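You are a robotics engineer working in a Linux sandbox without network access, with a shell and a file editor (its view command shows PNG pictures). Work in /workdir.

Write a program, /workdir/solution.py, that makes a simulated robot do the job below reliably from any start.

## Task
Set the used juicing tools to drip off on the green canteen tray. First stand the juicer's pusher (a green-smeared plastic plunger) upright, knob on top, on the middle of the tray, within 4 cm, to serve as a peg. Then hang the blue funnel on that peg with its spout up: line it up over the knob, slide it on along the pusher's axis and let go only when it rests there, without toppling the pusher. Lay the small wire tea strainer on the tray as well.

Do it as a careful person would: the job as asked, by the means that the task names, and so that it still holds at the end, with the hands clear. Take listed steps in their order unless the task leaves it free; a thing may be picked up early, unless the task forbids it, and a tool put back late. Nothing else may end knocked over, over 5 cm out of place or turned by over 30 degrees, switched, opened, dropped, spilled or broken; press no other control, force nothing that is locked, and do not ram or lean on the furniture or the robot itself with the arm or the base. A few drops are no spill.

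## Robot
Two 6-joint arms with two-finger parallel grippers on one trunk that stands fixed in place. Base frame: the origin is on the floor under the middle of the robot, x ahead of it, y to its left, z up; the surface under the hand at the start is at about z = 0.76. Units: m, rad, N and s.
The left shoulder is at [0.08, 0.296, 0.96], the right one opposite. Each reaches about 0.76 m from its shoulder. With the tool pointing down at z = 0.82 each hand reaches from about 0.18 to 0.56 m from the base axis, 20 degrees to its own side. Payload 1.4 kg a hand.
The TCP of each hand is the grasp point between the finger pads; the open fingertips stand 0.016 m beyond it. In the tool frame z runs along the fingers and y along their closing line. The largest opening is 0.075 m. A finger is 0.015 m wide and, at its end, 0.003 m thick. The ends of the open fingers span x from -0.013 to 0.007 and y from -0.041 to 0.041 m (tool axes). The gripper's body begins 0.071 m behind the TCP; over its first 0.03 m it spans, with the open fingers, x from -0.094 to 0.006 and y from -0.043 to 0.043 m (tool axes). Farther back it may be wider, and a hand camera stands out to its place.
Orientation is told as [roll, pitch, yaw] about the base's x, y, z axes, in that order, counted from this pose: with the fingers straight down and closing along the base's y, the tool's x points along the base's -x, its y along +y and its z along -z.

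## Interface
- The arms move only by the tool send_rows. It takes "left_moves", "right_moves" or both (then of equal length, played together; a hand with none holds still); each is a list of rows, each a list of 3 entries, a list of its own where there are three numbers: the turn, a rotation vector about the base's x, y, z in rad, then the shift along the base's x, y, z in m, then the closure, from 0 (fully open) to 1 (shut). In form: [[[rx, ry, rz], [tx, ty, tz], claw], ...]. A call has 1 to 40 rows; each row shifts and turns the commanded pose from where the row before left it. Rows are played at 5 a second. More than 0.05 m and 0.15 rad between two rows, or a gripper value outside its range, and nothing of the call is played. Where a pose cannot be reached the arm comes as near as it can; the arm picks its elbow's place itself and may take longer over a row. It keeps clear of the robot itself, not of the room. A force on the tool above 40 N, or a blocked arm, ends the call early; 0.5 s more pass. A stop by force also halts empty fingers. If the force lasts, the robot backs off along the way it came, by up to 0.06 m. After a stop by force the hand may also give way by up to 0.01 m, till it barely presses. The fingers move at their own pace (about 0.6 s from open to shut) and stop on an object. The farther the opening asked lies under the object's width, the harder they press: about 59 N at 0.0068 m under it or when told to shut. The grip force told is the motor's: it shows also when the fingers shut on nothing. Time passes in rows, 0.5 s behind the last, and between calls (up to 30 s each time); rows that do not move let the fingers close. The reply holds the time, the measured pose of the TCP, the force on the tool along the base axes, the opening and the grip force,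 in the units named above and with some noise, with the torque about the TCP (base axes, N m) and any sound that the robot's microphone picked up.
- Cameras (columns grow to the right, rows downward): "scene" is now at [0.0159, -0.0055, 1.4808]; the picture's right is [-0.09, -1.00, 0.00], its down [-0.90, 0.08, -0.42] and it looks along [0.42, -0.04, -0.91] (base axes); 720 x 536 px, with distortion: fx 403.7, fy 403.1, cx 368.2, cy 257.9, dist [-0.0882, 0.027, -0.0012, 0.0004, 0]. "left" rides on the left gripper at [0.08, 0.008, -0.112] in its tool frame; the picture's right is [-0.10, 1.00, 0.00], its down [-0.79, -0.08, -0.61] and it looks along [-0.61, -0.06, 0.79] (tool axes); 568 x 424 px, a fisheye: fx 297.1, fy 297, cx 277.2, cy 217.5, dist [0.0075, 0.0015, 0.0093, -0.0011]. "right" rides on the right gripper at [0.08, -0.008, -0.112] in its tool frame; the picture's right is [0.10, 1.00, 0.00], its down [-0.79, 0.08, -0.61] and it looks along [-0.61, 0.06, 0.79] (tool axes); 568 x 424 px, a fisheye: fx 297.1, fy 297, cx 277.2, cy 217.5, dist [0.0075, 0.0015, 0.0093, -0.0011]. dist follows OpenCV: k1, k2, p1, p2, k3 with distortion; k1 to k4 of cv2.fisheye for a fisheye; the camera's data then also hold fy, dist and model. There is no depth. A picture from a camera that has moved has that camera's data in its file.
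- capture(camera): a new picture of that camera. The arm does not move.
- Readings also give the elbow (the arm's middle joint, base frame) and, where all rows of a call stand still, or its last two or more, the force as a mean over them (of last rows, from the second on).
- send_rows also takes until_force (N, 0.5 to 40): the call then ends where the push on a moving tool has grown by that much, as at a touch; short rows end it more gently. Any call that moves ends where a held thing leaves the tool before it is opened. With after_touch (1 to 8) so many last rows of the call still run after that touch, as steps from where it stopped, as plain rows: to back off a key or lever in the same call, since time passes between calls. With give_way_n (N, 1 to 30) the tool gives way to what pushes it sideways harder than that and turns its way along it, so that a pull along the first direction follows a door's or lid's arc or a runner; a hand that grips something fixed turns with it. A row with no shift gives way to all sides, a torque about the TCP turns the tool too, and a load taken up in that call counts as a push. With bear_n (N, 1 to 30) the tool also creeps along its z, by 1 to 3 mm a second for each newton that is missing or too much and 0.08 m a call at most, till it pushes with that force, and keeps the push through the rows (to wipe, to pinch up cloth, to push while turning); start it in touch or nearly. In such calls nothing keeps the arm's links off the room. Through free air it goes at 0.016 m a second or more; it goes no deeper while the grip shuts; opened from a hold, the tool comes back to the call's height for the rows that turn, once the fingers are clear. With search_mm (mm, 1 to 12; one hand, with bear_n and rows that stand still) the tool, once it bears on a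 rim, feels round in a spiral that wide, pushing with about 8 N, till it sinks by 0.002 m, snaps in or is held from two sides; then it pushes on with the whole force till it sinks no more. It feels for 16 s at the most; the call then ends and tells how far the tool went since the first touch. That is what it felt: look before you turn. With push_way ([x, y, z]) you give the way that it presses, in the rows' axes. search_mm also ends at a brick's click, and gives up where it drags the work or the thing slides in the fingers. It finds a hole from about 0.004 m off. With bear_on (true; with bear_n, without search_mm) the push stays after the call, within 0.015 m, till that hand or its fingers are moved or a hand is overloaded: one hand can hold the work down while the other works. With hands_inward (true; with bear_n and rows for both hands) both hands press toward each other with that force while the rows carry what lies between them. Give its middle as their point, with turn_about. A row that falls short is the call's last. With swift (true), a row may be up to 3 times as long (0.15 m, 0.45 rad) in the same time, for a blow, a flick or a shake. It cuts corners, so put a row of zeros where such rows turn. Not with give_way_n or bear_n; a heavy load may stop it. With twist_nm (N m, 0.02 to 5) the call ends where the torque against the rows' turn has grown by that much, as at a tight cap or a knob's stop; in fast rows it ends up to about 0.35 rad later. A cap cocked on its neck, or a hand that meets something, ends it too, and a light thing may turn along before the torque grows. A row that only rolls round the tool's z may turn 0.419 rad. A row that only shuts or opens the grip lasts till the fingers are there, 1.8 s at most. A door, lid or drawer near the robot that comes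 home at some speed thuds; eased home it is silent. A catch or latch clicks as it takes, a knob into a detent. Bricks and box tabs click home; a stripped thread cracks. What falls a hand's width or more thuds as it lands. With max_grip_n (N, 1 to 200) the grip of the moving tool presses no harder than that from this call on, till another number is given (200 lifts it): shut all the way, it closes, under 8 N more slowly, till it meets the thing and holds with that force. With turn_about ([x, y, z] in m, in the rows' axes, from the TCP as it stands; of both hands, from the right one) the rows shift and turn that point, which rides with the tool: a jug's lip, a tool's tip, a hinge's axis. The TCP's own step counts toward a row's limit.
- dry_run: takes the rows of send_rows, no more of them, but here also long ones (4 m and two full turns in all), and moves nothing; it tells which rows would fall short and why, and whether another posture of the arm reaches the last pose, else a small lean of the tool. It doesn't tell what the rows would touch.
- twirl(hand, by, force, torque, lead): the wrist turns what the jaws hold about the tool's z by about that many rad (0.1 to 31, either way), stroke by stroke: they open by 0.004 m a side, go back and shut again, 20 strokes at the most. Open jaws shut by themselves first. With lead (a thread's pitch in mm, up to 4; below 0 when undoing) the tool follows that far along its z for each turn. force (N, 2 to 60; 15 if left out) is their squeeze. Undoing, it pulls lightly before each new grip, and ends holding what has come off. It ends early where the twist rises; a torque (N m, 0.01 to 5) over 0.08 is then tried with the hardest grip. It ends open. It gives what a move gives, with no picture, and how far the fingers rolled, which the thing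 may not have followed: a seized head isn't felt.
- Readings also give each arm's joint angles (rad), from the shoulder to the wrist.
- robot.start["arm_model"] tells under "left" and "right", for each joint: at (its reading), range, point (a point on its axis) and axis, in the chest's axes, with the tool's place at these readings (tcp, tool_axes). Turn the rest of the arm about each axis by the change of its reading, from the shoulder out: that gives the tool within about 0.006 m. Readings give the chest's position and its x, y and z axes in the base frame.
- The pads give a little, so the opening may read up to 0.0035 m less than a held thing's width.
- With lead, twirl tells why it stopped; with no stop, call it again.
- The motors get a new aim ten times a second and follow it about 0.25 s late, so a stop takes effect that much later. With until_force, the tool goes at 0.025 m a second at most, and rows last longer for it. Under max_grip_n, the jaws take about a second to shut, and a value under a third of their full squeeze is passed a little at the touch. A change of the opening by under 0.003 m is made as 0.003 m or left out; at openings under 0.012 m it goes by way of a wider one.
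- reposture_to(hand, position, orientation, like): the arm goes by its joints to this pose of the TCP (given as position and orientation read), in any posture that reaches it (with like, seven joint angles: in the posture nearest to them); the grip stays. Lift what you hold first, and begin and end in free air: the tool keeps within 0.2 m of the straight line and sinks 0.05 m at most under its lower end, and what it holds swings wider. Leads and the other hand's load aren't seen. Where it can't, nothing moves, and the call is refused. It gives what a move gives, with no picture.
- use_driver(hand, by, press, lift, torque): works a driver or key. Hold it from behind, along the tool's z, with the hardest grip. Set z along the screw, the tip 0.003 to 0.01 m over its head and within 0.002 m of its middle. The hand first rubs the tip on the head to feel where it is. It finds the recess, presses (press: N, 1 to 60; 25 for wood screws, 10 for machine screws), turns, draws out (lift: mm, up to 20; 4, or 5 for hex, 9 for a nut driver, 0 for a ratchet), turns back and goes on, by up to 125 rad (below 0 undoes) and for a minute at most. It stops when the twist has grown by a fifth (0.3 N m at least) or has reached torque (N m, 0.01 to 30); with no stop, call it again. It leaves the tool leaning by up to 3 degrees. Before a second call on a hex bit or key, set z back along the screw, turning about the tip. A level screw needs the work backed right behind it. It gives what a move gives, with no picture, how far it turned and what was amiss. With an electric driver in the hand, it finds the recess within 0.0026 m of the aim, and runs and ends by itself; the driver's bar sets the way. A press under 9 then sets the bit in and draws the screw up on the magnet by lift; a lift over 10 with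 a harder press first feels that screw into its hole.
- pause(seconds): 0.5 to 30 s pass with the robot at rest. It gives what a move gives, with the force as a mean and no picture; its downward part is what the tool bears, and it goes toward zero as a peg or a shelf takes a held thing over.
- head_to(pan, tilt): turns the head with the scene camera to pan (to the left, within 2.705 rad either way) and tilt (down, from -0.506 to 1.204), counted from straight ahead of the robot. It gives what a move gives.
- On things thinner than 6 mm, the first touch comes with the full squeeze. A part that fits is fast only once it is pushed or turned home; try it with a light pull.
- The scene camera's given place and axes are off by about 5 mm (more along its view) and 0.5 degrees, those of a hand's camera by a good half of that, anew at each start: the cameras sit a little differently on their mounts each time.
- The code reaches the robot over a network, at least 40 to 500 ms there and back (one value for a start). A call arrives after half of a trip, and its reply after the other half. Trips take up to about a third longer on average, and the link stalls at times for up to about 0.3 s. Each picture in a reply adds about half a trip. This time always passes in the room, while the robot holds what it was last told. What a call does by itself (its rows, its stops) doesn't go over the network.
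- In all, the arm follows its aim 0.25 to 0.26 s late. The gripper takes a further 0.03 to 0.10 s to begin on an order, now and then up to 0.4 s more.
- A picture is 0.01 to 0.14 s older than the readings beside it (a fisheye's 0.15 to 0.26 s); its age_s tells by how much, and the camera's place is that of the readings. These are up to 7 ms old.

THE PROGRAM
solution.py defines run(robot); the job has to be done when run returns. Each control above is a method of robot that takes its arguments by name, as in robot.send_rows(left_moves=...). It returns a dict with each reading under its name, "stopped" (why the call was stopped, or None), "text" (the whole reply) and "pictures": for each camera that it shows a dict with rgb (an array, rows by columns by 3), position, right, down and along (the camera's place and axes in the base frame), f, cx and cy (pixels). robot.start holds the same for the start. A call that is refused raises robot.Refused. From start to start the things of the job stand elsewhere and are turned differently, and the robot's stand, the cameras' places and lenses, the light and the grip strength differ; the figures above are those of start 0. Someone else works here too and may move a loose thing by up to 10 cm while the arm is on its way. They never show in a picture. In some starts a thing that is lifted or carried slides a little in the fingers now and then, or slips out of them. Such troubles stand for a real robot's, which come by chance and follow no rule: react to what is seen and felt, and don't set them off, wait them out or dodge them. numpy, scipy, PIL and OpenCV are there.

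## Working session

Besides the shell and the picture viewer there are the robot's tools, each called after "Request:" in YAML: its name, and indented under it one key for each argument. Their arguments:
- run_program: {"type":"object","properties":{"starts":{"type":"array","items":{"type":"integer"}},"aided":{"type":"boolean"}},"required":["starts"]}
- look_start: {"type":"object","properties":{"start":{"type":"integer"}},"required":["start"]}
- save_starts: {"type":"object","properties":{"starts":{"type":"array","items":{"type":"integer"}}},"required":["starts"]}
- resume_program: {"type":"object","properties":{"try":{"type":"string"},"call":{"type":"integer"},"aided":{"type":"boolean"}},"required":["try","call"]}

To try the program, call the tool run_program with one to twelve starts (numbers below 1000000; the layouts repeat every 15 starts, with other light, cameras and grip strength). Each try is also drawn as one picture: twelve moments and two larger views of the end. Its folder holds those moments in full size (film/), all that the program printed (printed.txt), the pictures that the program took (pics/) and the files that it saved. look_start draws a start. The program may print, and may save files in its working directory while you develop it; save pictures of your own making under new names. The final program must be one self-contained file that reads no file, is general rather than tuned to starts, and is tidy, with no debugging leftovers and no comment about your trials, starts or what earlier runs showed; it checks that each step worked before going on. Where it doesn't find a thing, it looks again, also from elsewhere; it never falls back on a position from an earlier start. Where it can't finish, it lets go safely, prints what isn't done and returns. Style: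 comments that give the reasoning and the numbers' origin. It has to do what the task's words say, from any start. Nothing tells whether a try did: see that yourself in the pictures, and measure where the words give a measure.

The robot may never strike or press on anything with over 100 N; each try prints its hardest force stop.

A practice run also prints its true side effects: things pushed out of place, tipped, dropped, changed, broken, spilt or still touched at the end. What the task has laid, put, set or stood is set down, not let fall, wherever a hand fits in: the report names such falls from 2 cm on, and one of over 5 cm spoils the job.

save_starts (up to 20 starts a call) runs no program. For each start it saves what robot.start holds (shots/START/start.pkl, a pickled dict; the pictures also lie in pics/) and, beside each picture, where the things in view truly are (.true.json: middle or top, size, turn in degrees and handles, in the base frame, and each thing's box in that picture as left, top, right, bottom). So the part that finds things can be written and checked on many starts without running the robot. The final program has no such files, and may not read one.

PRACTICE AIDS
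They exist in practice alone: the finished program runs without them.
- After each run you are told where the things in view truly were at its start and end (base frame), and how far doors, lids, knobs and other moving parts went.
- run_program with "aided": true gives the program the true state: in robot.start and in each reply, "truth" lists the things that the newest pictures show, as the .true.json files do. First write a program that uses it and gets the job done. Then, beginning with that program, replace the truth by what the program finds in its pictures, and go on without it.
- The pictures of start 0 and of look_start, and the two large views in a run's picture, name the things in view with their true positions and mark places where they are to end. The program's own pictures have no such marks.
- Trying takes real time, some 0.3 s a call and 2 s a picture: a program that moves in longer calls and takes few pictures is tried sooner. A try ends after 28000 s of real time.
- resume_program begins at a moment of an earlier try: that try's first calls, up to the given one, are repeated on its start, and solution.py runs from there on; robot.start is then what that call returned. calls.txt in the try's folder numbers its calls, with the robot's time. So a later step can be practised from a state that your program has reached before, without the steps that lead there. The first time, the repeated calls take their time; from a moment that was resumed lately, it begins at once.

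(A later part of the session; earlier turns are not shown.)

Request:
run_program:
  starts: [1,6,7,8,9,10,11,12,13,14]
  aided: true

```text
start 1: the program ran to its end; ended at 275 s after 155 calls; force stops 0; side effects: none; picture: runs/006_start1/film.png
truly, at the start (base frame, m): juicer pusher middle [0.694, 0.216, 0.833], turned 151.0 degrees; serving tray top [0.44, -0.09, 0.764], turned -90.0 degrees; funnel middle [0.413, 0.222, 0.822], turned -90.0 degrees; tea strainer middle [0.299, 0.314, 0.784], turned -84.0 degrees; pulp lump middle [0.408, 0.401, 0.795], turned 160.0 degrees; pulp lump middle [0.409, 0.4, 0.779], turned -39.0 degrees; pulp lump middle [0.405, 0.421, 0.792], turned 99.0 degrees; canteen tray middle [0.44, -0.09, 0.771], turned -90.0 degrees; pulp box middle [0.406, 0.417, 0.805], turned -90.0 degrees; right juicer latch middle [0.489, 0.333, 0.89], turned to 0.0 degrees (shut 0.0, open 28.0); pulp lump middle [0.408, 0.429, 0.78], turned -89.0 degrees; pulp lump middle [0.437, 0.433, 0.782], turned 10.0 degrees; juicer lid middle [0.512, 0.417, 0.947], turned -90.0 degrees; sealer drawer middle [0.366, -0.462, 0.822], slid to 0.0 (shut 0.0, open 0.125); cup sealer middle [0.402, -0.457, 0.97], turned -90.0 degrees; juicer middle [0.534, 0.417, 0.835], turned -90.0 degrees
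truly, at the end (base frame, m): juicer pusher middle [0.439, -0.093, 0.837], turned 152.0 degrees; serving tray top [0.44, -0.09, 0.764], turned -90.0 degrees; funnel middle [0.43, -0.097, 0.914], turned -150.0 degrees; tea strainer middle [0.405, 0.035, 0.788], turned -149.0 degrees; film roll middle [0.406, -0.462, 1.152], turned to -0.0 degrees (shut 0.0, open 360.0); sealer plate middle [0.391, -0.462, 0.944], slid to -0.0 (shut 0.0, open 0.026); right juicer latch middle [0.489, 0.333, 0.89], turned to 0.0 degrees (shut 0.0, open 28.0); cup sealer middle [0.402, -0.457, 0.97], turned -90.0 degrees; juicer lid middle [0.512, 0.417, 0.947], turned -90.0 degrees; pulp lump middle [0.408, 0.401, 0.795], turned 160.0 degrees; pulp lump middle [0.405, 0.421, 0.792], turned 99.0 degrees; pulp box middle [0.406, 0.417, 0.805], turned -90.0 degrees; pulp lump middle [0.409, 0.4, 0.779], turned -39.0 degrees; sealer power switch middle [0.336, -0.547, 1.006], turned to -10.0 degrees (shut -10.0, open 10.0); pulp lump middle [0.408, 0.429, 0.78], turned -89.0 degrees; pulp lump middle [0.438, 0.399, 0.789], turned -108.0 degrees
truly, parts that move: right juicer latch turns from 0 (shut) to 28 (open) degrees: 0 at the start, 0 to 0 on the way, 0 at the end; sealer drawer slides from 0 (shut) to 125 (open) mm: 0 at the start, 0 to 0 on the way, 0 at the end; film roll turns from 0 (shut) to 360 (open) degrees: -0 at the start, -0 to -0 on the way, -0 at the end; left juicer latch turns from 0 (shut) to 28 (open) degrees: 0 at the start, 0 to 0 on the way, 0 at the end; sealer power switch turns from -10 (shut) to 10 (open) degrees: -10 at the start, -10 to -10 on the way, -10 at the end; sealer plate slides from 0 (shut) to 26 (open) mm: -0 at the start, -0 to -0 on the way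, -0 at the end; tool drawer slides from 0 (shut) to 340 (open) mm: 0 at the start, 0 to 0 on the way, 0 at the end; golden syrup bottle flip lid turns from 0 (shut) to 150 (open) degrees: -0 at the start, -0 to -0 on the way, -0 at the end

start 6: the program ran to its end; ended at 104 s after 73 calls; force stops 0; side effects: none; picture: runs/006_start6/film.png
truly, at the start (base frame, m): juicer pusher middle [0.736, 0.2, 0.833], turned 17.0 degrees; serving tray top [0.49, -0.09, 0.764], turned -90.0 degrees; funnel middle [0.508, 0.229, 0.822], turned -32.0 degrees; tea strainer middle [0.329, 0.365, 0.784], turned -93.0 degrees; canteen tray middle [0.49, -0.09, 0.771], turned -90.0 degrees; pulp lump middle [0.455, 0.421, 0.792], turned 99.0 degrees; pulp box middle [0.456, 0.417, 0.805], turned -90.0 degrees; pulp lump middle [0.458, 0.429, 0.78], turned -89.0 degrees; right juicer latch middle [0.539, 0.333, 0.89], turned to 0.0 degrees (shut 0.0, open 28.0); sealer drawer middle [0.416, -0.462, 0.822], slid to 0.0 (shut 0.0, open 0.125); sealer plate middle [0.441, -0.462, 0.944], slid to -0.0 (shut 0.0, open 0.026); cup sealer middle [0.452, -0.457, 0.97], turned -90.0 degrees; juicer lid middle [0.562, 0.417, 0.947], turned -90.0 degrees; juicer middle [0.584, 0.417, 0.835], turned -90.0 degrees; juicer strainer middle [0.59, 0.411, 0.889], turned -90.0 degrees; tool drawer middle [0.488, 0.25, 0.647], slid to 0.0 (shut 0.0, open 0.34)
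truly, at the end (base frame, m): juicer pusher middle [0.493, -0.096, 0.837], turned 16.0 degrees; serving tray top [0.49, -0.09, 0.764], turned -90.0 degrees; funnel middle [0.508, 0.229, 0.822], turned -32.0 degrees; tea strainer middle [0.329, 0.365, 0.784], turned -93.0 degrees; film roll middle [0.456, -0.462, 1.152], turned to -0.0 degrees (shut 0.0, open 360.0); sealer plate middle [0.441, -0.462, 0.944], slid to -0.0 (shut 0.0, open 0.026); cup sealer middle [0.452, -0.457, 0.97], turned -90.0 degrees; right juicer latch middle [0.539, 0.333, 0.89], turned to 0.0 degrees (shut 0.0, open 28.0); juicer lid middle [0.562, 0.417, 0.947], turned -90.0 degrees; sealer power switch middle [0.386, -0.547, 1.006], turned to -10.0 degrees (shut -10.0, open 10.0); pulp lump middle [0.458, 0.401, 0.795], turned 160.0 degrees; pulp lump middle [0.455, 0.421, 0.792], turned 99.0 degrees; pulp box middle [0.456, 0.417, 0.805], turned -90.0 degrees; pulp lump middle [0.459, 0.4, 0.779], turned -39.0 degrees; pulp lump middle [0.458, 0.429, 0.78], turned -89.0 degrees; sealer drawer middle [0.416, -0.462, 0.822], slid to 0.0 (shut 0.0, open 0.125)
truly, parts that move: right juicer latch turns from 0 (shut) to 28 (open) degrees: 0 at the start, 0 to 0 on the way, 0 at the end; sealer drawer slides from 0 (shut) to 125 (open) mm: 0 at the start, 0 to 0 on the way, 0 at the end; sealer plate slides from 0 (shut) to 26 (open) mm: -0 at the start, -0 to -0 on the way, -0 at the end; tool drawer slides from 0 (shut) to 340 (open) mm: 0 at the start, 0 to 0 on the way, 0 at the end; film roll turns from 0 (shut) to 360 (open) degrees: -0 at the start, -0 to -0 on the way, -0 at the end; sealer power switch turns from -10 (shut) to 10 (open) degrees: -10 at the start, -10 to -10 on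 the way, -10 at the end; left juicer latch turns from 0 (shut) to 28 (open) degrees: 0 at the start, 0 to 0 on the way, 0 at the end
[7] the strainer was not found
[61] the strainer was not found
[64] the strainer was not found
[67] the strainer was not found
[70] the strainer was not found
[73] the strainer was not found
[73] not done

start 7: the program ran to its end; ended at 242 s after 186 calls; force stops 0; side effects: none; picture: runs/006_start7/film.png
truly, at the start (base frame, m): juicer pusher middle [0.517, 0.143, 0.833], turned -174.0 degrees; serving tray top [0.39, -0.19, 0.764], turned -90.0 degrees; funnel middle [0.362, 0.147, 0.822], turned 86.0 degrees; tea strainer middle [0.25, 0.16, 0.784], turned -90.0 degrees; canteen tray middle [0.39, -0.19, 0.771], turned -90.0 degrees; yellow power lead middle [0.395, 0.58, 1.003]; left juicer latch middle [0.439, 0.401, 0.89], turned to 0.0 degrees (shut 0.0, open 28.0); juicer lid middle [0.462, 0.317, 0.947], turned -90.0 degrees; cup sealer middle [0.352, -0.557, 0.97], turned -90.0 degrees; sealer drawer middle [0.316, -0.562, 0.822], slid to 0.0 (shut 0.0, open 0.125); pulp lump middle [0.355, 0.321, 0.792], turned 99.0 degrees; pulp box middle [0.356, 0.317, 0.805], turned -90.0 degrees; pulp lump middle [0.358, 0.329, 0.78], turned -89.0 degrees; pulp lump middle [0.358, 0.301, 0.795], turned 160.0 degrees; juicer strainer middle [0.49, 0.311, 0.889], turned -90.0 degrees; plastic cup middle [0.491, 0.454, 0.823], turned 110.0 degrees
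truly, at the end (base frame, m): juicer pusher middle [0.393, -0.193, 0.837], turned 94.0 degrees; serving tray top [0.39, -0.19, 0.764], turned -90.0 degrees; funnel middle [0.391, -0.184, 0.914], turned 91.0 degrees; tea strainer middle [0.422, -0.048, 0.788], turned -16.0 degrees; juicer lid middle [0.462, 0.317, 0.947], turned -90.0 degrees; left juicer latch middle [0.439, 0.401, 0.89], turned to 0.0 degrees (shut 0.0, open 28.0); right juicer latch middle [0.439, 0.233, 0.89], turned to 0.0 degrees (shut 0.0, open 28.0); yellow power lead middle [0.395, 0.58, 1.003]; pulp box middle [0.356, 0.317, 0.805], turned -90.0 degrees; pulp lump middle [0.358, 0.301, 0.795], turned 160.0 degrees; pulp lump middle [0.355, 0.321, 0.792], turned 99.0 degrees; juicer strainer middle [0.49, 0.311, 0.889], turned -90.0 degrees; canteen tray middle [0.39, -0.19, 0.771], turned -90.0 degrees; juicer middle [0.484, 0.317, 0.835], turned -90.0 degrees; film roll middle [0.356, -0.562, 1.152], turned to -0.0 degrees (shut 0.0, open 360.0); cup sealer middle [0.352, -0.557, 0.97], turned -90.0 degrees
truly, parts that move: left juicer latch turns from 0 (shut) to 28 (open) degrees: 0 at the start, 0 to 0 on the way, 0 at the end; sealer drawer slides from 0 (shut) to 125 (open) mm: 0 at the start, 0 to 0 on the way, 0 at the end; right juicer latch turns from 0 (shut) to 28 (open) degrees: 0 at the start, 0 to 0 on the way, 0 at the end; film roll turns from 0 (shut) to 360 (open) degrees: -0 at the start, -0 to -0 on the way, -0 at the end; sealer plate slides from 0 (shut) to 26 (open) mm: -0 at the start, -0 to -0 on the way, -0 at the end; golden syrup bottle flip lid turns from 0 (shut) to 150 (open) degrees: -0 at the start, -0 to -0 on the way, -0 at the end; tool drawer slides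 from 0 (shut) to 340 (open) mm: 0 at the start, 0 to 0 on the way, 0 at the end
[7] the strainer was not found
[10] the strainer was not found
[13] the strainer was not found
[73] the funnel is not where it was
[186] not done

start 8: the program ran to its end; ended at 300 s after 175 calls; force stops 1, the hardest at 40 N; side effects: none; picture: runs/006_start8/film.png
truly, at the start (base frame, m): juicer pusher middle [0.568, 0.108, 0.833], turned 56.0 degrees; serving tray top [0.39, -0.19, 0.764], turned -90.0 degrees; funnel middle [0.374, 0.157, 0.822], turned 3.0 degrees; tea strainer middle [0.25, 0.16, 0.784], turned -90.0 degrees; canteen tray middle [0.39, -0.19, 0.771], turned -90.0 degrees; yellow power lead middle [0.395, 0.58, 1.003]; left juicer latch middle [0.439, 0.401, 0.89], turned to 0.0 degrees (shut 0.0, open 28.0); juicer lid middle [0.462, 0.317, 0.947], turned -90.0 degrees; cup sealer middle [0.352, -0.557, 0.97], turned -90.0 degrees; sealer drawer middle [0.316, -0.562, 0.822], slid to 0.0 (shut 0.0, open 0.125); pulp lump middle [0.355, 0.321, 0.792], turned 99.0 degrees; pulp box middle [0.356, 0.317, 0.805], turned -90.0 degrees; pulp lump middle [0.358, 0.329, 0.78], turned -89.0 degrees; pulp lump middle [0.358, 0.301, 0.795], turned 160.0 degrees; juicer strainer middle [0.49, 0.311, 0.889], turned -90.0 degrees; plastic cup middle [0.491, 0.454, 0.823], turned 110.0 degrees
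truly, at the end (base frame, m): juicer pusher middle [0.393, -0.197, 0.837], turned 6.0 degrees; serving tray top [0.39, -0.19, 0.764], turned -90.0 degrees; funnel middle [0.393, -0.206, 0.914], turned -87.0 degrees; tea strainer middle [0.416, -0.045, 0.788], turned -13.0 degrees; juicer lid middle [0.462, 0.317, 0.947], turned -90.0 degrees; left juicer latch middle [0.439, 0.401, 0.89], turned to 0.0 degrees (shut 0.0, open 28.0); right juicer latch middle [0.439, 0.233, 0.89], turned to 0.0 degrees (shut 0.0, open 28.0); pulp lump middle [0.358, 0.301, 0.795], turned 160.0 degrees; pulp box middle [0.356, 0.317, 0.805], turned -90.0 degrees; pulp lump middle [0.355, 0.321, 0.792], turned 99.0 degrees; yellow power lead middle [0.395, 0.58, 1.003]; pulp lump middle [0.358, 0.329, 0.78], turned -89.0 degrees; juicer strainer middle [0.49, 0.311, 0.889], turned -90.0 degrees; canteen tray middle [0.39, -0.19, 0.771], turned -90.0 degrees; juicer middle [0.484, 0.317, 0.835], turned -90.0 degrees; film roll middle [0.356, -0.562, 1.152], turned to -0.0 degrees (shut 0.0, open 360.0)
truly, parts that move: left juicer latch turns from 0 (shut) to 28 (open) degrees: 0 at the start, 0 to 0 on the way, 0 at the end; sealer drawer slides from 0 (shut) to 125 (open) mm: 0 at the start, 0 to 0 on the way, 0 at the end; right juicer latch turns from 0 (shut) to 28 (open) degrees: 0 at the start, 0 to 0 on the way, 0 at the end; film roll turns from 0 (shut) to 360 (open) degrees: -0 at the start, -0 to -0 on the way, -0 at the end; sealer plate slides from 0 (shut) to 26 (open) mm: -0 at the start, -0 to -0 on the way, -0 at the end; tool drawer slides from 0 (shut) to 340 (open) mm: 0 at the start, 0 to 0 on the way, 0 at the end; golden syrup bottle flip lid turns from 0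 (shut) to 150 (open) degrees: -0 at the start, -0 to -0 on the way, -0 at the end
[161] the left arm was stopped: stopped in row 8 (left hand): the force on the tool passed its limit at 40 N (the readings are from after the stop); the commanded pose is now the measured one
[166] the pusher was not found
[169] the pusher was not found
[172] the pusher was not found
[175] the pusher was not found
[175] not done

start 9: the program ran to its end; ended at 161 s after 127 calls; force stops 0; side effects: none; picture: runs/006_start9/film.png
truly, at the start (base frame, m): juicer pusher middle [0.561, 0.099, 0.833], turned -76.0 degrees; serving tray top [0.39, -0.19, 0.764], turned -90.0 degrees; funnel middle [0.387, 0.123, 0.822], turned -107.0 degrees; tea strainer middle [0.26, 0.167, 0.784], turned 90.0 degrees; canteen tray middle [0.39, -0.19, 0.771], turned -90.0 degrees; yellow power lead middle [0.395, 0.58, 1.003]; left juicer latch middle [0.439, 0.401, 0.89], turned to 0.0 degrees (shut 0.0, open 28.0); cup sealer middle [0.352, -0.557, 0.97], turned -90.0 degrees; juicer lid middle [0.462, 0.317, 0.947], turned -90.0 degrees; sealer drawer middle [0.316, -0.562, 0.822], slid to 0.0 (shut 0.0, open 0.125); pulp lump middle [0.355, 0.321, 0.792], turned 99.0 degrees; pulp box middle [0.356, 0.317, 0.805], turned -90.0 degrees; pulp lump middle [0.358, 0.329, 0.78], turned -89.0 degrees; pulp lump middle [0.358, 0.301, 0.795], turned 160.0 degrees; juicer strainer middle [0.49, 0.311, 0.889], turned -90.0 degrees; plastic cup middle [0.491, 0.454, 0.823], turned 110.0 degrees
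truly, at the end (base frame, m): juicer pusher middle [0.395, -0.198, 0.837], turned -135.0 degrees; serving tray top [0.39, -0.19, 0.764], turned -90.0 degrees; funnel middle [0.384, -0.198, 0.914], turned -177.0 degrees; tea strainer middle [0.26, 0.167, 0.784], turned 90.0 degrees; juicer lid middle [0.462, 0.317, 0.947], turned -90.0 degrees; left juicer latch middle [0.439, 0.401, 0.89], turned to 0.0 degrees (shut 0.0, open 28.0); yellow power lead middle [0.395, 0.58, 1.003]; right juicer latch middle [0.439, 0.233, 0.89], turned to 0.0 degrees (shut 0.0, open 28.0); pulp box middle [0.356, 0.317, 0.805], turned -90.0 degrees; pulp lump middle [0.355, 0.321, 0.792], turned 99.0 degrees; pulp lump middle [0.358, 0.301, 0.795], turned 160.0 degrees; juicer strainer middle [0.49, 0.311, 0.889], turned -90.0 degrees; pulp lump middle [0.358, 0.329, 0.78], turned -89.0 degrees; canteen tray middle [0.39, -0.19, 0.771], turned -90.0 degrees; juicer middle [0.484, 0.317, 0.835], turned -90.0 degrees; film roll middle [0.356, -0.562, 1.152], turned to -0.0 degrees (shut 0.0, open 360.0)
truly, parts that move: left juicer latch turns from 0 (shut) to 28 (open) degrees: 0 at the start, 0 to 0 on the way, 0 at the end; sealer drawer slides from 0 (shut) to 125 (open) mm: 0 at the start, 0 to 0 on the way, 0 at the end; right juicer latch turns from 0 (shut) to 28 (open) degrees: 0 at the start, 0 to 0 on the way, 0 at the end; film roll turns from 0 (shut) to 360 (open) degrees: -0 at the start, -0 to -0 on the way, -0 at the end; sealer plate slides from 0 (shut) to 26 (open) mm: -0 at the start, -0 to -0 on the way, -0 at the end; tool drawer slides from 0 (shut) to 340 (open) mm: 0 at the start, 0 to 0 on the way, 0 at the end; golden syrup bottle flip lid turns from 0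 (shut) to 150 (open) degrees: -0 at the start, -0 to -0 on the way, -0 at the end
[115] the pusher was not found
[118] the pusher was not found
[121] the pusher was not found
[124] the pusher was not found
[127] the pusher was not found
[127] not done

start 10: the program ran to its end; ended at 262 s after 167 calls; force stops 0; side effects: none; picture: runs/006_start10/film.png
truly, at the start (base frame, m): juicer pusher middle [0.676, 0.242, 0.833], turned -171.0 degrees; serving tray top [0.414, -0.087, 0.764], turned 91.0 degrees; funnel middle [0.42, 0.22, 0.822], turned -90.0 degrees; tea strainer middle [0.289, 0.249, 0.784], turned -91.0 degrees; canteen tray middle [0.414, -0.087, 0.771], turned 91.0 degrees; pulp lump middle [0.405, 0.421, 0.792], turned 99.0 degrees; pulp box middle [0.406, 0.417, 0.805], turned -90.0 degrees; right juicer latch middle [0.489, 0.333, 0.89], turned to 0.0 degrees (shut 0.0, open 28.0); pulp lump middle [0.408, 0.429, 0.78], turned -89.0 degrees; juicer lid middle [0.512, 0.417, 0.947], turned -90.0 degrees; sealer drawer middle [0.366, -0.462, 0.822], slid to 0.0 (shut 0.0, open 0.125); cup sealer middle [0.402, -0.457, 0.97], turned -90.0 degrees; juicer middle [0.534, 0.417, 0.835], turned -90.0 degrees; juicer strainer middle [0.54, 0.411, 0.889], turned -90.0 degrees; tool drawer middle [0.438, 0.25, 0.647], slid to 0.0 (shut 0.0, open 0.34); plastic cup middle [0.541, 0.554, 0.823], turned 110.0 degrees
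truly, at the end (base frame, m): juicer pusher middle [0.417, -0.092, 0.837], turned 178.0 degrees; serving tray top [0.414, -0.087, 0.764], turned 91.0 degrees; funnel middle [0.413, -0.1, 0.914], turned -110.0 degrees; tea strainer middle [0.419, 0.04, 0.788], turned -150.0 degrees; film roll middle [0.406, -0.462, 1.152], turned to -0.0 degrees (shut 0.0, open 360.0); sealer plate middle [0.391, -0.462, 0.944], slid to -0.0 (shut 0.0, open 0.026); cup sealer middle [0.402, -0.457, 0.97], turned -90.0 degrees; juicer lid middle [0.512, 0.417, 0.947], turned -90.0 degrees; right juicer latch middle [0.489, 0.333, 0.89], turned to 0.0 degrees (shut 0.0, open 28.0); pulp lump middle [0.408, 0.401, 0.795], turned 160.0 degrees; sealer power switch middle [0.336, -0.547, 1.006], turned to -10.0 degrees (shut -10.0, open 10.0); pulp lump middle [0.405, 0.421, 0.792], turned 99.0 degrees; pulp box middle [0.406, 0.417, 0.805], turned -90.0 degrees; left juicer latch middle [0.489, 0.501, 0.89], turned to 0.0 degrees (shut 0.0, open 28.0); pulp lump middle [0.408, 0.429, 0.78], turned -89.0 degrees; juicer strainer middle [0.54, 0.411, 0.889], turned -90.0 degrees
truly, parts that move: right juicer latch turns from 0 (shut) to 28 (open) degrees: 0 at the start, 0 to 0 on the way, 0 at the end; sealer drawer slides from 0 (shut) to 125 (open) mm: 0 at the start, 0 to 0 on the way, 0 at the end; tool drawer slides from 0 (shut) to 340 (open) mm: 0 at the start, 0 to 0 on the way, 0 at the end; film roll turns from 0 (shut) to 360 (open) degrees: -0 at the start, -0 to -0 on the way, -0 at the end; left juicer latch turns from 0 (shut) to 28 (open) degrees: 0 at the start, 0 to 0 on the way, 0 at the end; sealer power switch turns from -10 (shut) to 10 (open) degrees: -10 at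 the start, -10 to -10 on the way, -10 at the end; sealer plate slides from 0 (shut) to 26 (open) mm: -0 at the start, -0 to -0 on the way, -0 at the end; golden syrup bottle flip lid turns from 0 (shut) to 150 (open) degrees: -0 at the start, -0 to -0 on the way, -0 at the end

start 11: the program ran to its end; ended at 246 s after 174 calls; force stops 0; side effects: none; picture: runs/006_start11/film.png
truly, at the start (base frame, m): juicer pusher middle [0.651, 0.155, 0.833], turned 98.0 degrees; serving tray top [0.44, -0.14, 0.764], turned -90.0 degrees; funnel middle [0.463, 0.191, 0.822], turned 12.0 degrees; tea strainer middle [0.3, 0.21, 0.784], turned -90.0 degrees; pulp lump middle [0.405, 0.371, 0.792], turned 99.0 degrees; pulp box middle [0.406, 0.367, 0.805], turned -90.0 degrees; right juicer latch middle [0.489, 0.283, 0.89], turned to 0.0 degrees (shut 0.0, open 28.0); pulp lump middle [0.408, 0.379, 0.78], turned -89.0 degrees; canteen tray middle [0.44, -0.14, 0.771], turned -90.0 degrees; sealer drawer middle [0.366, -0.512, 0.822], slid to 0.0 (shut 0.0, open 0.125); cup sealer middle [0.402, -0.507, 0.97], turned -90.0 degrees; juicer lid middle [0.512, 0.367, 0.947], turned -90.0 degrees; juicer middle [0.534, 0.367, 0.835], turned -90.0 degrees; juicer strainer middle [0.54, 0.361, 0.889], turned -90.0 degrees; tool drawer middle [0.438, 0.2, 0.647], slid to 0.0 (shut 0.0, open 0.34); film roll middle [0.406, -0.512, 1.152], turned to -0.0 degrees (shut 0.0, open 360.0)
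truly, at the end (base frame, m): juicer pusher middle [0.439, -0.143, 0.837], turned 58.0 degrees; serving tray top [0.44, -0.14, 0.764], turned -90.0 degrees; funnel middle [0.447, -0.147, 0.915], turned -28.0 degrees; tea strainer middle [0.455, 0.002, 0.788], turned -16.0 degrees; juicer lid middle [0.512, 0.367, 0.947], turned -90.0 degrees; right juicer latch middle [0.489, 0.283, 0.89], turned to 0.0 degrees (shut 0.0, open 28.0); pulp lump middle [0.408, 0.351, 0.795], turned 160.0 degrees; pulp lump middle [0.405, 0.371, 0.792], turned 99.0 degrees; left juicer latch middle [0.489, 0.451, 0.89], turned to 0.0 degrees (shut 0.0, open 28.0); pulp box middle [0.406, 0.367, 0.805], turned -90.0 degrees; film roll middle [0.406, -0.512, 1.152], turned to -0.0 degrees (shut 0.0, open 360.0); sealer plate middle [0.391, -0.512, 0.944], slid to -0.0 (shut 0.0, open 0.026); cup sealer middle [0.402, -0.507, 0.97], turned -90.0 degrees; pulp lump middle [0.408, 0.379, 0.78], turned -89.0 degrees; juicer strainer middle [0.54, 0.361, 0.889], turned -90.0 degrees; pulp lump middle [0.437, 0.383, 0.782], turned 10.0 degrees
truly, parts that move: right juicer latch turns from 0 (shut) to 28 (open) degrees: 0 at the start, 0 to 0 on the way, 0 at the end; sealer drawer slides from 0 (shut) to 125 (open) mm: 0 at the start, 0 to 0 on the way, 0 at the end; tool drawer slides from 0 (shut) to 340 (open) mm: 0 at the start, 0 to 0 on the way, 0 at the end; film roll turns from 0 (shut) to 360 (open) degrees: -0 at the start, -0 to -0 on the way, -0 at the end; left juicer latch turns from 0 (shut) to 28 (open) degrees: 0 at the start, 0 to 0 on the way, 0 at the end; sealer power switch turns from -10 (shut) to 10 (open) degrees: -10 at the start, -10 to -10 on the way, -10 at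 the end; sealer plate slides from 0 (shut) to 26 (open) mm: -0 at the start, -0 to -0 on the way, -0 at the end; golden syrup bottle flip lid turns from 0 (shut) to 150 (open) degrees: -0 at the start, -0 to -0 on the way, -0 at the end
[165] the strainer was not found
[168] the strainer was not found
[171] the strainer was not found
[174] the strainer was not found
[174] not done

start 12: the program ran to its end; ended at 259 s after 169 calls; force stops 0; side effects: none; picture: runs/006_start12/film.png
truly, at the start (base frame, m): juicer pusher middle [0.612, 0.13, 0.833], turned -139.0 degrees; serving tray top [0.49, -0.19, 0.764], turned -90.0 degrees; funnel middle [0.47, 0.12, 0.822], turned -90.0 degrees; tea strainer middle [0.351, 0.199, 0.784], turned -87.0 degrees; pulp lump middle [0.455, 0.321, 0.792], turned 99.0 degrees; pulp lump middle [0.458, 0.301, 0.795], turned 160.0 degrees; pulp box middle [0.456, 0.317, 0.805], turned -90.0 degrees; pulp lump middle [0.459, 0.3, 0.779], turned -39.0 degrees; pulp lump middle [0.458, 0.329, 0.78], turned -89.0 degrees; canteen tray middle [0.49, -0.19, 0.771], turned -90.0 degrees; pulp lump middle [0.487, 0.329, 0.797], turned -149.0 degrees; pulp lump middle [0.488, 0.299, 0.789], turned -108.0 degrees; pulp lump middle [0.487, 0.333, 0.782], turned 10.0 degrees; right juicer latch middle [0.539, 0.233, 0.89], turned to 0.0 degrees (shut 0.0, open 28.0); left juicer latch middle [0.539, 0.401, 0.89], turned to 0.0 degrees (shut 0.0, open 28.0); juicer lid middle [0.562, 0.317, 0.947], turned -90.0 degrees
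truly, at the end (base frame, m): juicer pusher middle [0.485, -0.192, 0.837], turned 151.0 degrees; serving tray top [0.49, -0.19, 0.764], turned -90.0 degrees; funnel middle [0.484, -0.202, 0.914], turned -90.0 degrees; tea strainer middle [0.468, -0.048, 0.788], turned -16.0 degrees; juicer lid middle [0.562, 0.317, 0.947], turned -90.0 degrees; pulp lump middle [0.455, 0.321, 0.792], turned 99.0 degrees; left juicer latch middle [0.539, 0.401, 0.89], turned to 0.0 degrees (shut 0.0, open 28.0); pulp lump middle [0.458, 0.301, 0.795], turned 160.0 degrees; pulp box middle [0.456, 0.317, 0.805], turned -90.0 degrees; yellow power lead middle [0.495, 0.58, 1.003]; pulp lump middle [0.458, 0.329, 0.78], turned -89.0 degrees; right juicer latch middle [0.539, 0.233, 0.89], turned to 0.0 degrees (shut 0.0, open 28.0); pulp lump middle [0.459, 0.3, 0.779], turned -39.0 degrees; pulp lump middle [0.487, 0.333, 0.782], turned 10.0 degrees; juicer strainer middle [0.59, 0.311, 0.889], turned -90.0 degrees; film roll middle [0.456, -0.562, 1.152], turned to -0.0 degrees (shut 0.0, open 360.0)
truly, parts that move: right juicer latch turns from 0 (shut) to 28 (open) degrees: 0 at the start, 0 to 0 on the way, 0 at the end; left juicer latch turns from 0 (shut) to 28 (open) degrees: 0 at the start, 0 to 0 on the way, 0 at the end; sealer drawer slides from 0 (shut) to 125 (open) mm: 0 at the start, 0 to 0 on the way, 0 at the end; sealer power switch turns from -10 (shut) to 10 (open) degrees: -10 at the start, -10 to -10 on the way, -10 at the end; sealer plate slides from 0 (shut) to 26 (open) mm: -0 at the start, -0 to -0 on the way, -0 at the end; golden syrup bottle flip lid turns from 0 (shut) to 150 (open) degrees: -0 at the start, -0 to -0 on the way, -0 at the end; film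 roll turns from 0 (shut) to 360 (open) degrees: -0 at the start, -0 to -0 on the way, -0 at the end; tool drawer slides from 0 (shut) to 340 (open) mm: 0 at the start, 0 to 0 on the way, 0 at the end
[110] the strainer is not where it was

start 13: the program ran to its end; ended at 227 s after 173 calls; force stops 0; side effects: none; picture: runs/006_start13/film.png
truly, at the start (base frame, m): juicer pusher middle [0.619, 0.134, 0.833], turned -117.0 degrees; serving tray top [0.44, -0.14, 0.764], turned -90.0 degrees; funnel middle [0.459, 0.184, 0.822], turned -112.0 degrees; tea strainer middle [0.3, 0.21, 0.784], turned -90.0 degrees; pulp lump middle [0.405, 0.371, 0.792], turned 99.0 degrees; pulp box middle [0.406, 0.367, 0.805], turned -90.0 degrees; right juicer latch middle [0.489, 0.283, 0.89], turned to 0.0 degrees (shut 0.0, open 28.0); pulp lump middle [0.408, 0.379, 0.78], turned -89.0 degrees; canteen tray middle [0.44, -0.14, 0.771], turned -90.0 degrees; sealer plate middle [0.391, -0.512, 0.944], slid to -0.0 (shut 0.0, open 0.026); sealer drawer middle [0.366, -0.512, 0.822], slid to 0.0 (shut 0.0, open 0.125); cup sealer middle [0.402, -0.507, 0.97], turned -90.0 degrees; juicer lid middle [0.512, 0.367, 0.947], turned -90.0 degrees; juicer middle [0.534, 0.367, 0.835], turned -90.0 degrees; juicer strainer middle [0.54, 0.361, 0.889], turned -90.0 degrees; tool drawer middle [0.438, 0.2, 0.647], slid to 0.0 (shut 0.0, open 0.34)
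truly, at the end (base frame, m): juicer pusher middle [0.444, -0.148, 0.837], turned -127.0 degrees; serving tray top [0.44, -0.14, 0.764], turned -90.0 degrees; funnel middle [0.435, -0.152, 0.914], turned -152.0 degrees; tea strainer middle [0.462, 0.001, 0.788], turned -16.0 degrees; juicer lid middle [0.512, 0.367, 0.947], turned -90.0 degrees; right juicer latch middle [0.489, 0.283, 0.89], turned to 0.0 degrees (shut 0.0, open 28.0); pulp lump middle [0.408, 0.351, 0.795], turned 160.0 degrees; pulp lump middle [0.405, 0.371, 0.792], turned 99.0 degrees; left juicer latch middle [0.489, 0.451, 0.89], turned to 0.0 degrees (shut 0.0, open 28.0); pulp box middle [0.406, 0.367, 0.805], turned -90.0 degrees; pulp lump middle [0.409, 0.35, 0.779], turned -39.0 degrees; pulp lump middle [0.408, 0.379, 0.78], turned -89.0 degrees; film roll middle [0.406, -0.512, 1.152], turned to -0.0 degrees (shut 0.0, open 360.0); juicer strainer middle [0.54, 0.361, 0.889], turned -90.0 degrees; pulp lump middle [0.436, 0.352, 0.778], turned 62.0 degrees; sealer plate middle [0.391, -0.512, 0.944], slid to -0.0 (shut 0.0, open 0.026)
truly, parts that move: right juicer latch turns from 0 (shut) to 28 (open) degrees: 0 at the start, 0 to 0 on the way, 0 at the end; sealer plate slides from 0 (shut) to 26 (open) mm: -0 at the start, -0 to -0 on the way, -0 at the end; sealer drawer slides from 0 (shut) to 125 (open) mm: 0 at the start, 0 to 0 on the way, 0 at the end; tool drawer slides from 0 (shut) to 340 (open) mm: 0 at the start, 0 to 0 on the way, 0 at the end; film roll turns from 0 (shut) to 360 (open) degrees: -0 at the start, -0 to -0 on the way, -0 at the end; left juicer latch turns from 0 (shut) to 28 (open) degrees: 0 at the start, 0 to 0 on the way, 0 at the end; sealer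 power switch turns from -10 (shut) to 10 (open) degrees: -10 at the start, -10 to -10 on the way, -10 at the end; golden syrup bottle flip lid turns from 0 (shut) to 150 (open) degrees: -0 at the start, -0 to -0 on the way, -0 at the end
[164] the strainer was not found
[167] the strainer was not found
[170] the strainer was not found
[173] the strainer was not found
[173] not done

start 14: the program ran to its end; ended at 217 s after 172 calls; force stops 0; side effects: none; picture: runs/006_start14/film.png
truly, at the start (base frame, m): juicer pusher middle [0.648, 0.19, 0.833], turned 89.0 degrees; serving tray top [0.39, -0.14, 0.764], turned -90.0 degrees; funnel middle [0.407, 0.171, 0.822], turned 19.0 degrees; tea strainer middle [0.229, 0.336, 0.784], turned 93.0 degrees; canteen tray middle [0.39, -0.14, 0.771], turned -90.0 degrees; pulp lump middle [0.355, 0.371, 0.792], turned 99.0 degrees; pulp box middle [0.356, 0.367, 0.805], turned -90.0 degrees; cup sealer middle [0.352, -0.507, 0.97], turned -90.0 degrees; left juicer latch middle [0.439, 0.451, 0.89], turned to 0.0 degrees (shut 0.0, open 28.0); pulp lump middle [0.358, 0.351, 0.795], turned 160.0 degrees; sealer drawer middle [0.316, -0.512, 0.822], slid to 0.0 (shut 0.0, open 0.125); yellow power lead middle [0.395, 0.63, 1.003]; plastic cup middle [0.491, 0.504, 0.823], turned 110.0 degrees; juicer lid middle [0.462, 0.367, 0.947], turned -90.0 degrees; juicer middle [0.484, 0.367, 0.835], turned -90.0 degrees; juicer strainer middle [0.49, 0.361, 0.889], turned -90.0 degrees
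truly, at the end (base frame, m): juicer pusher middle [0.394, -0.144, 0.837], turned 59.0 degrees; serving tray top [0.39, -0.14, 0.764], turned -90.0 degrees; funnel middle [0.402, -0.148, 0.915], turned -30.0 degrees; tea strainer middle [0.416, -0.01, 0.788], turned -166.0 degrees; juicer lid middle [0.462, 0.367, 0.947], turned -90.0 degrees; right juicer latch middle [0.439, 0.283, 0.89], turned to 0.0 degrees (shut 0.0, open 28.0); left juicer latch middle [0.439, 0.451, 0.89], turned to 0.0 degrees (shut 0.0, open 28.0); pulp lump middle [0.358, 0.351, 0.795], turned 160.0 degrees; pulp box middle [0.356, 0.367, 0.805], turned -90.0 degrees; juicer strainer middle [0.49, 0.361, 0.889], turned -90.0 degrees; pulp lump middle [0.355, 0.371, 0.792], turned 99.0 degrees; film roll middle [0.356, -0.512, 1.152], turned to -0.0 degrees (shut 0.0, open 360.0); cup sealer middle [0.352, -0.507, 0.97], turned -90.0 degrees; sealer plate middle [0.341, -0.512, 0.944], slid to -0.0 (shut 0.0, open 0.026); pulp lump middle [0.358, 0.379, 0.78], turned -89.0 degrees; juicer middle [0.484, 0.367, 0.835], turned -90.0 degrees
truly, parts that move: left juicer latch turns from 0 (shut) to 28 (open) degrees: 0 at the start, 0 to 0 on the way, 0 at the end; sealer drawer slides from 0 (shut) to 125 (open) mm: 0 at the start, 0 to 0 on the way, 0 at the end; right juicer latch turns from 0 (shut) to 28 (open) degrees: 0 at the start, 0 to 0 on the way, 0 at the end; film roll turns from 0 (shut) to 360 (open) degrees: -0 at the start, -0 to -0 on the way, -0 at the end; sealer plate slides from 0 (shut) to 26 (open) mm: -0 at the start, -0 to -0 on the way, -0 at the end; sealer power switch turns from -10 (shut) to 10 (open) degrees: -10 at the start, -10 to -10 on the way, -10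 at the end; tool drawer slides from 0 (shut) to 340 (open) mm: 0 at the start, 0 to 0 on the way, 0 at the end; golden syrup bottle flip lid turns from 0 (shut) to 150 (open) degrees: -0 at the start, -0 to -0 on the way, -0 at the end
```

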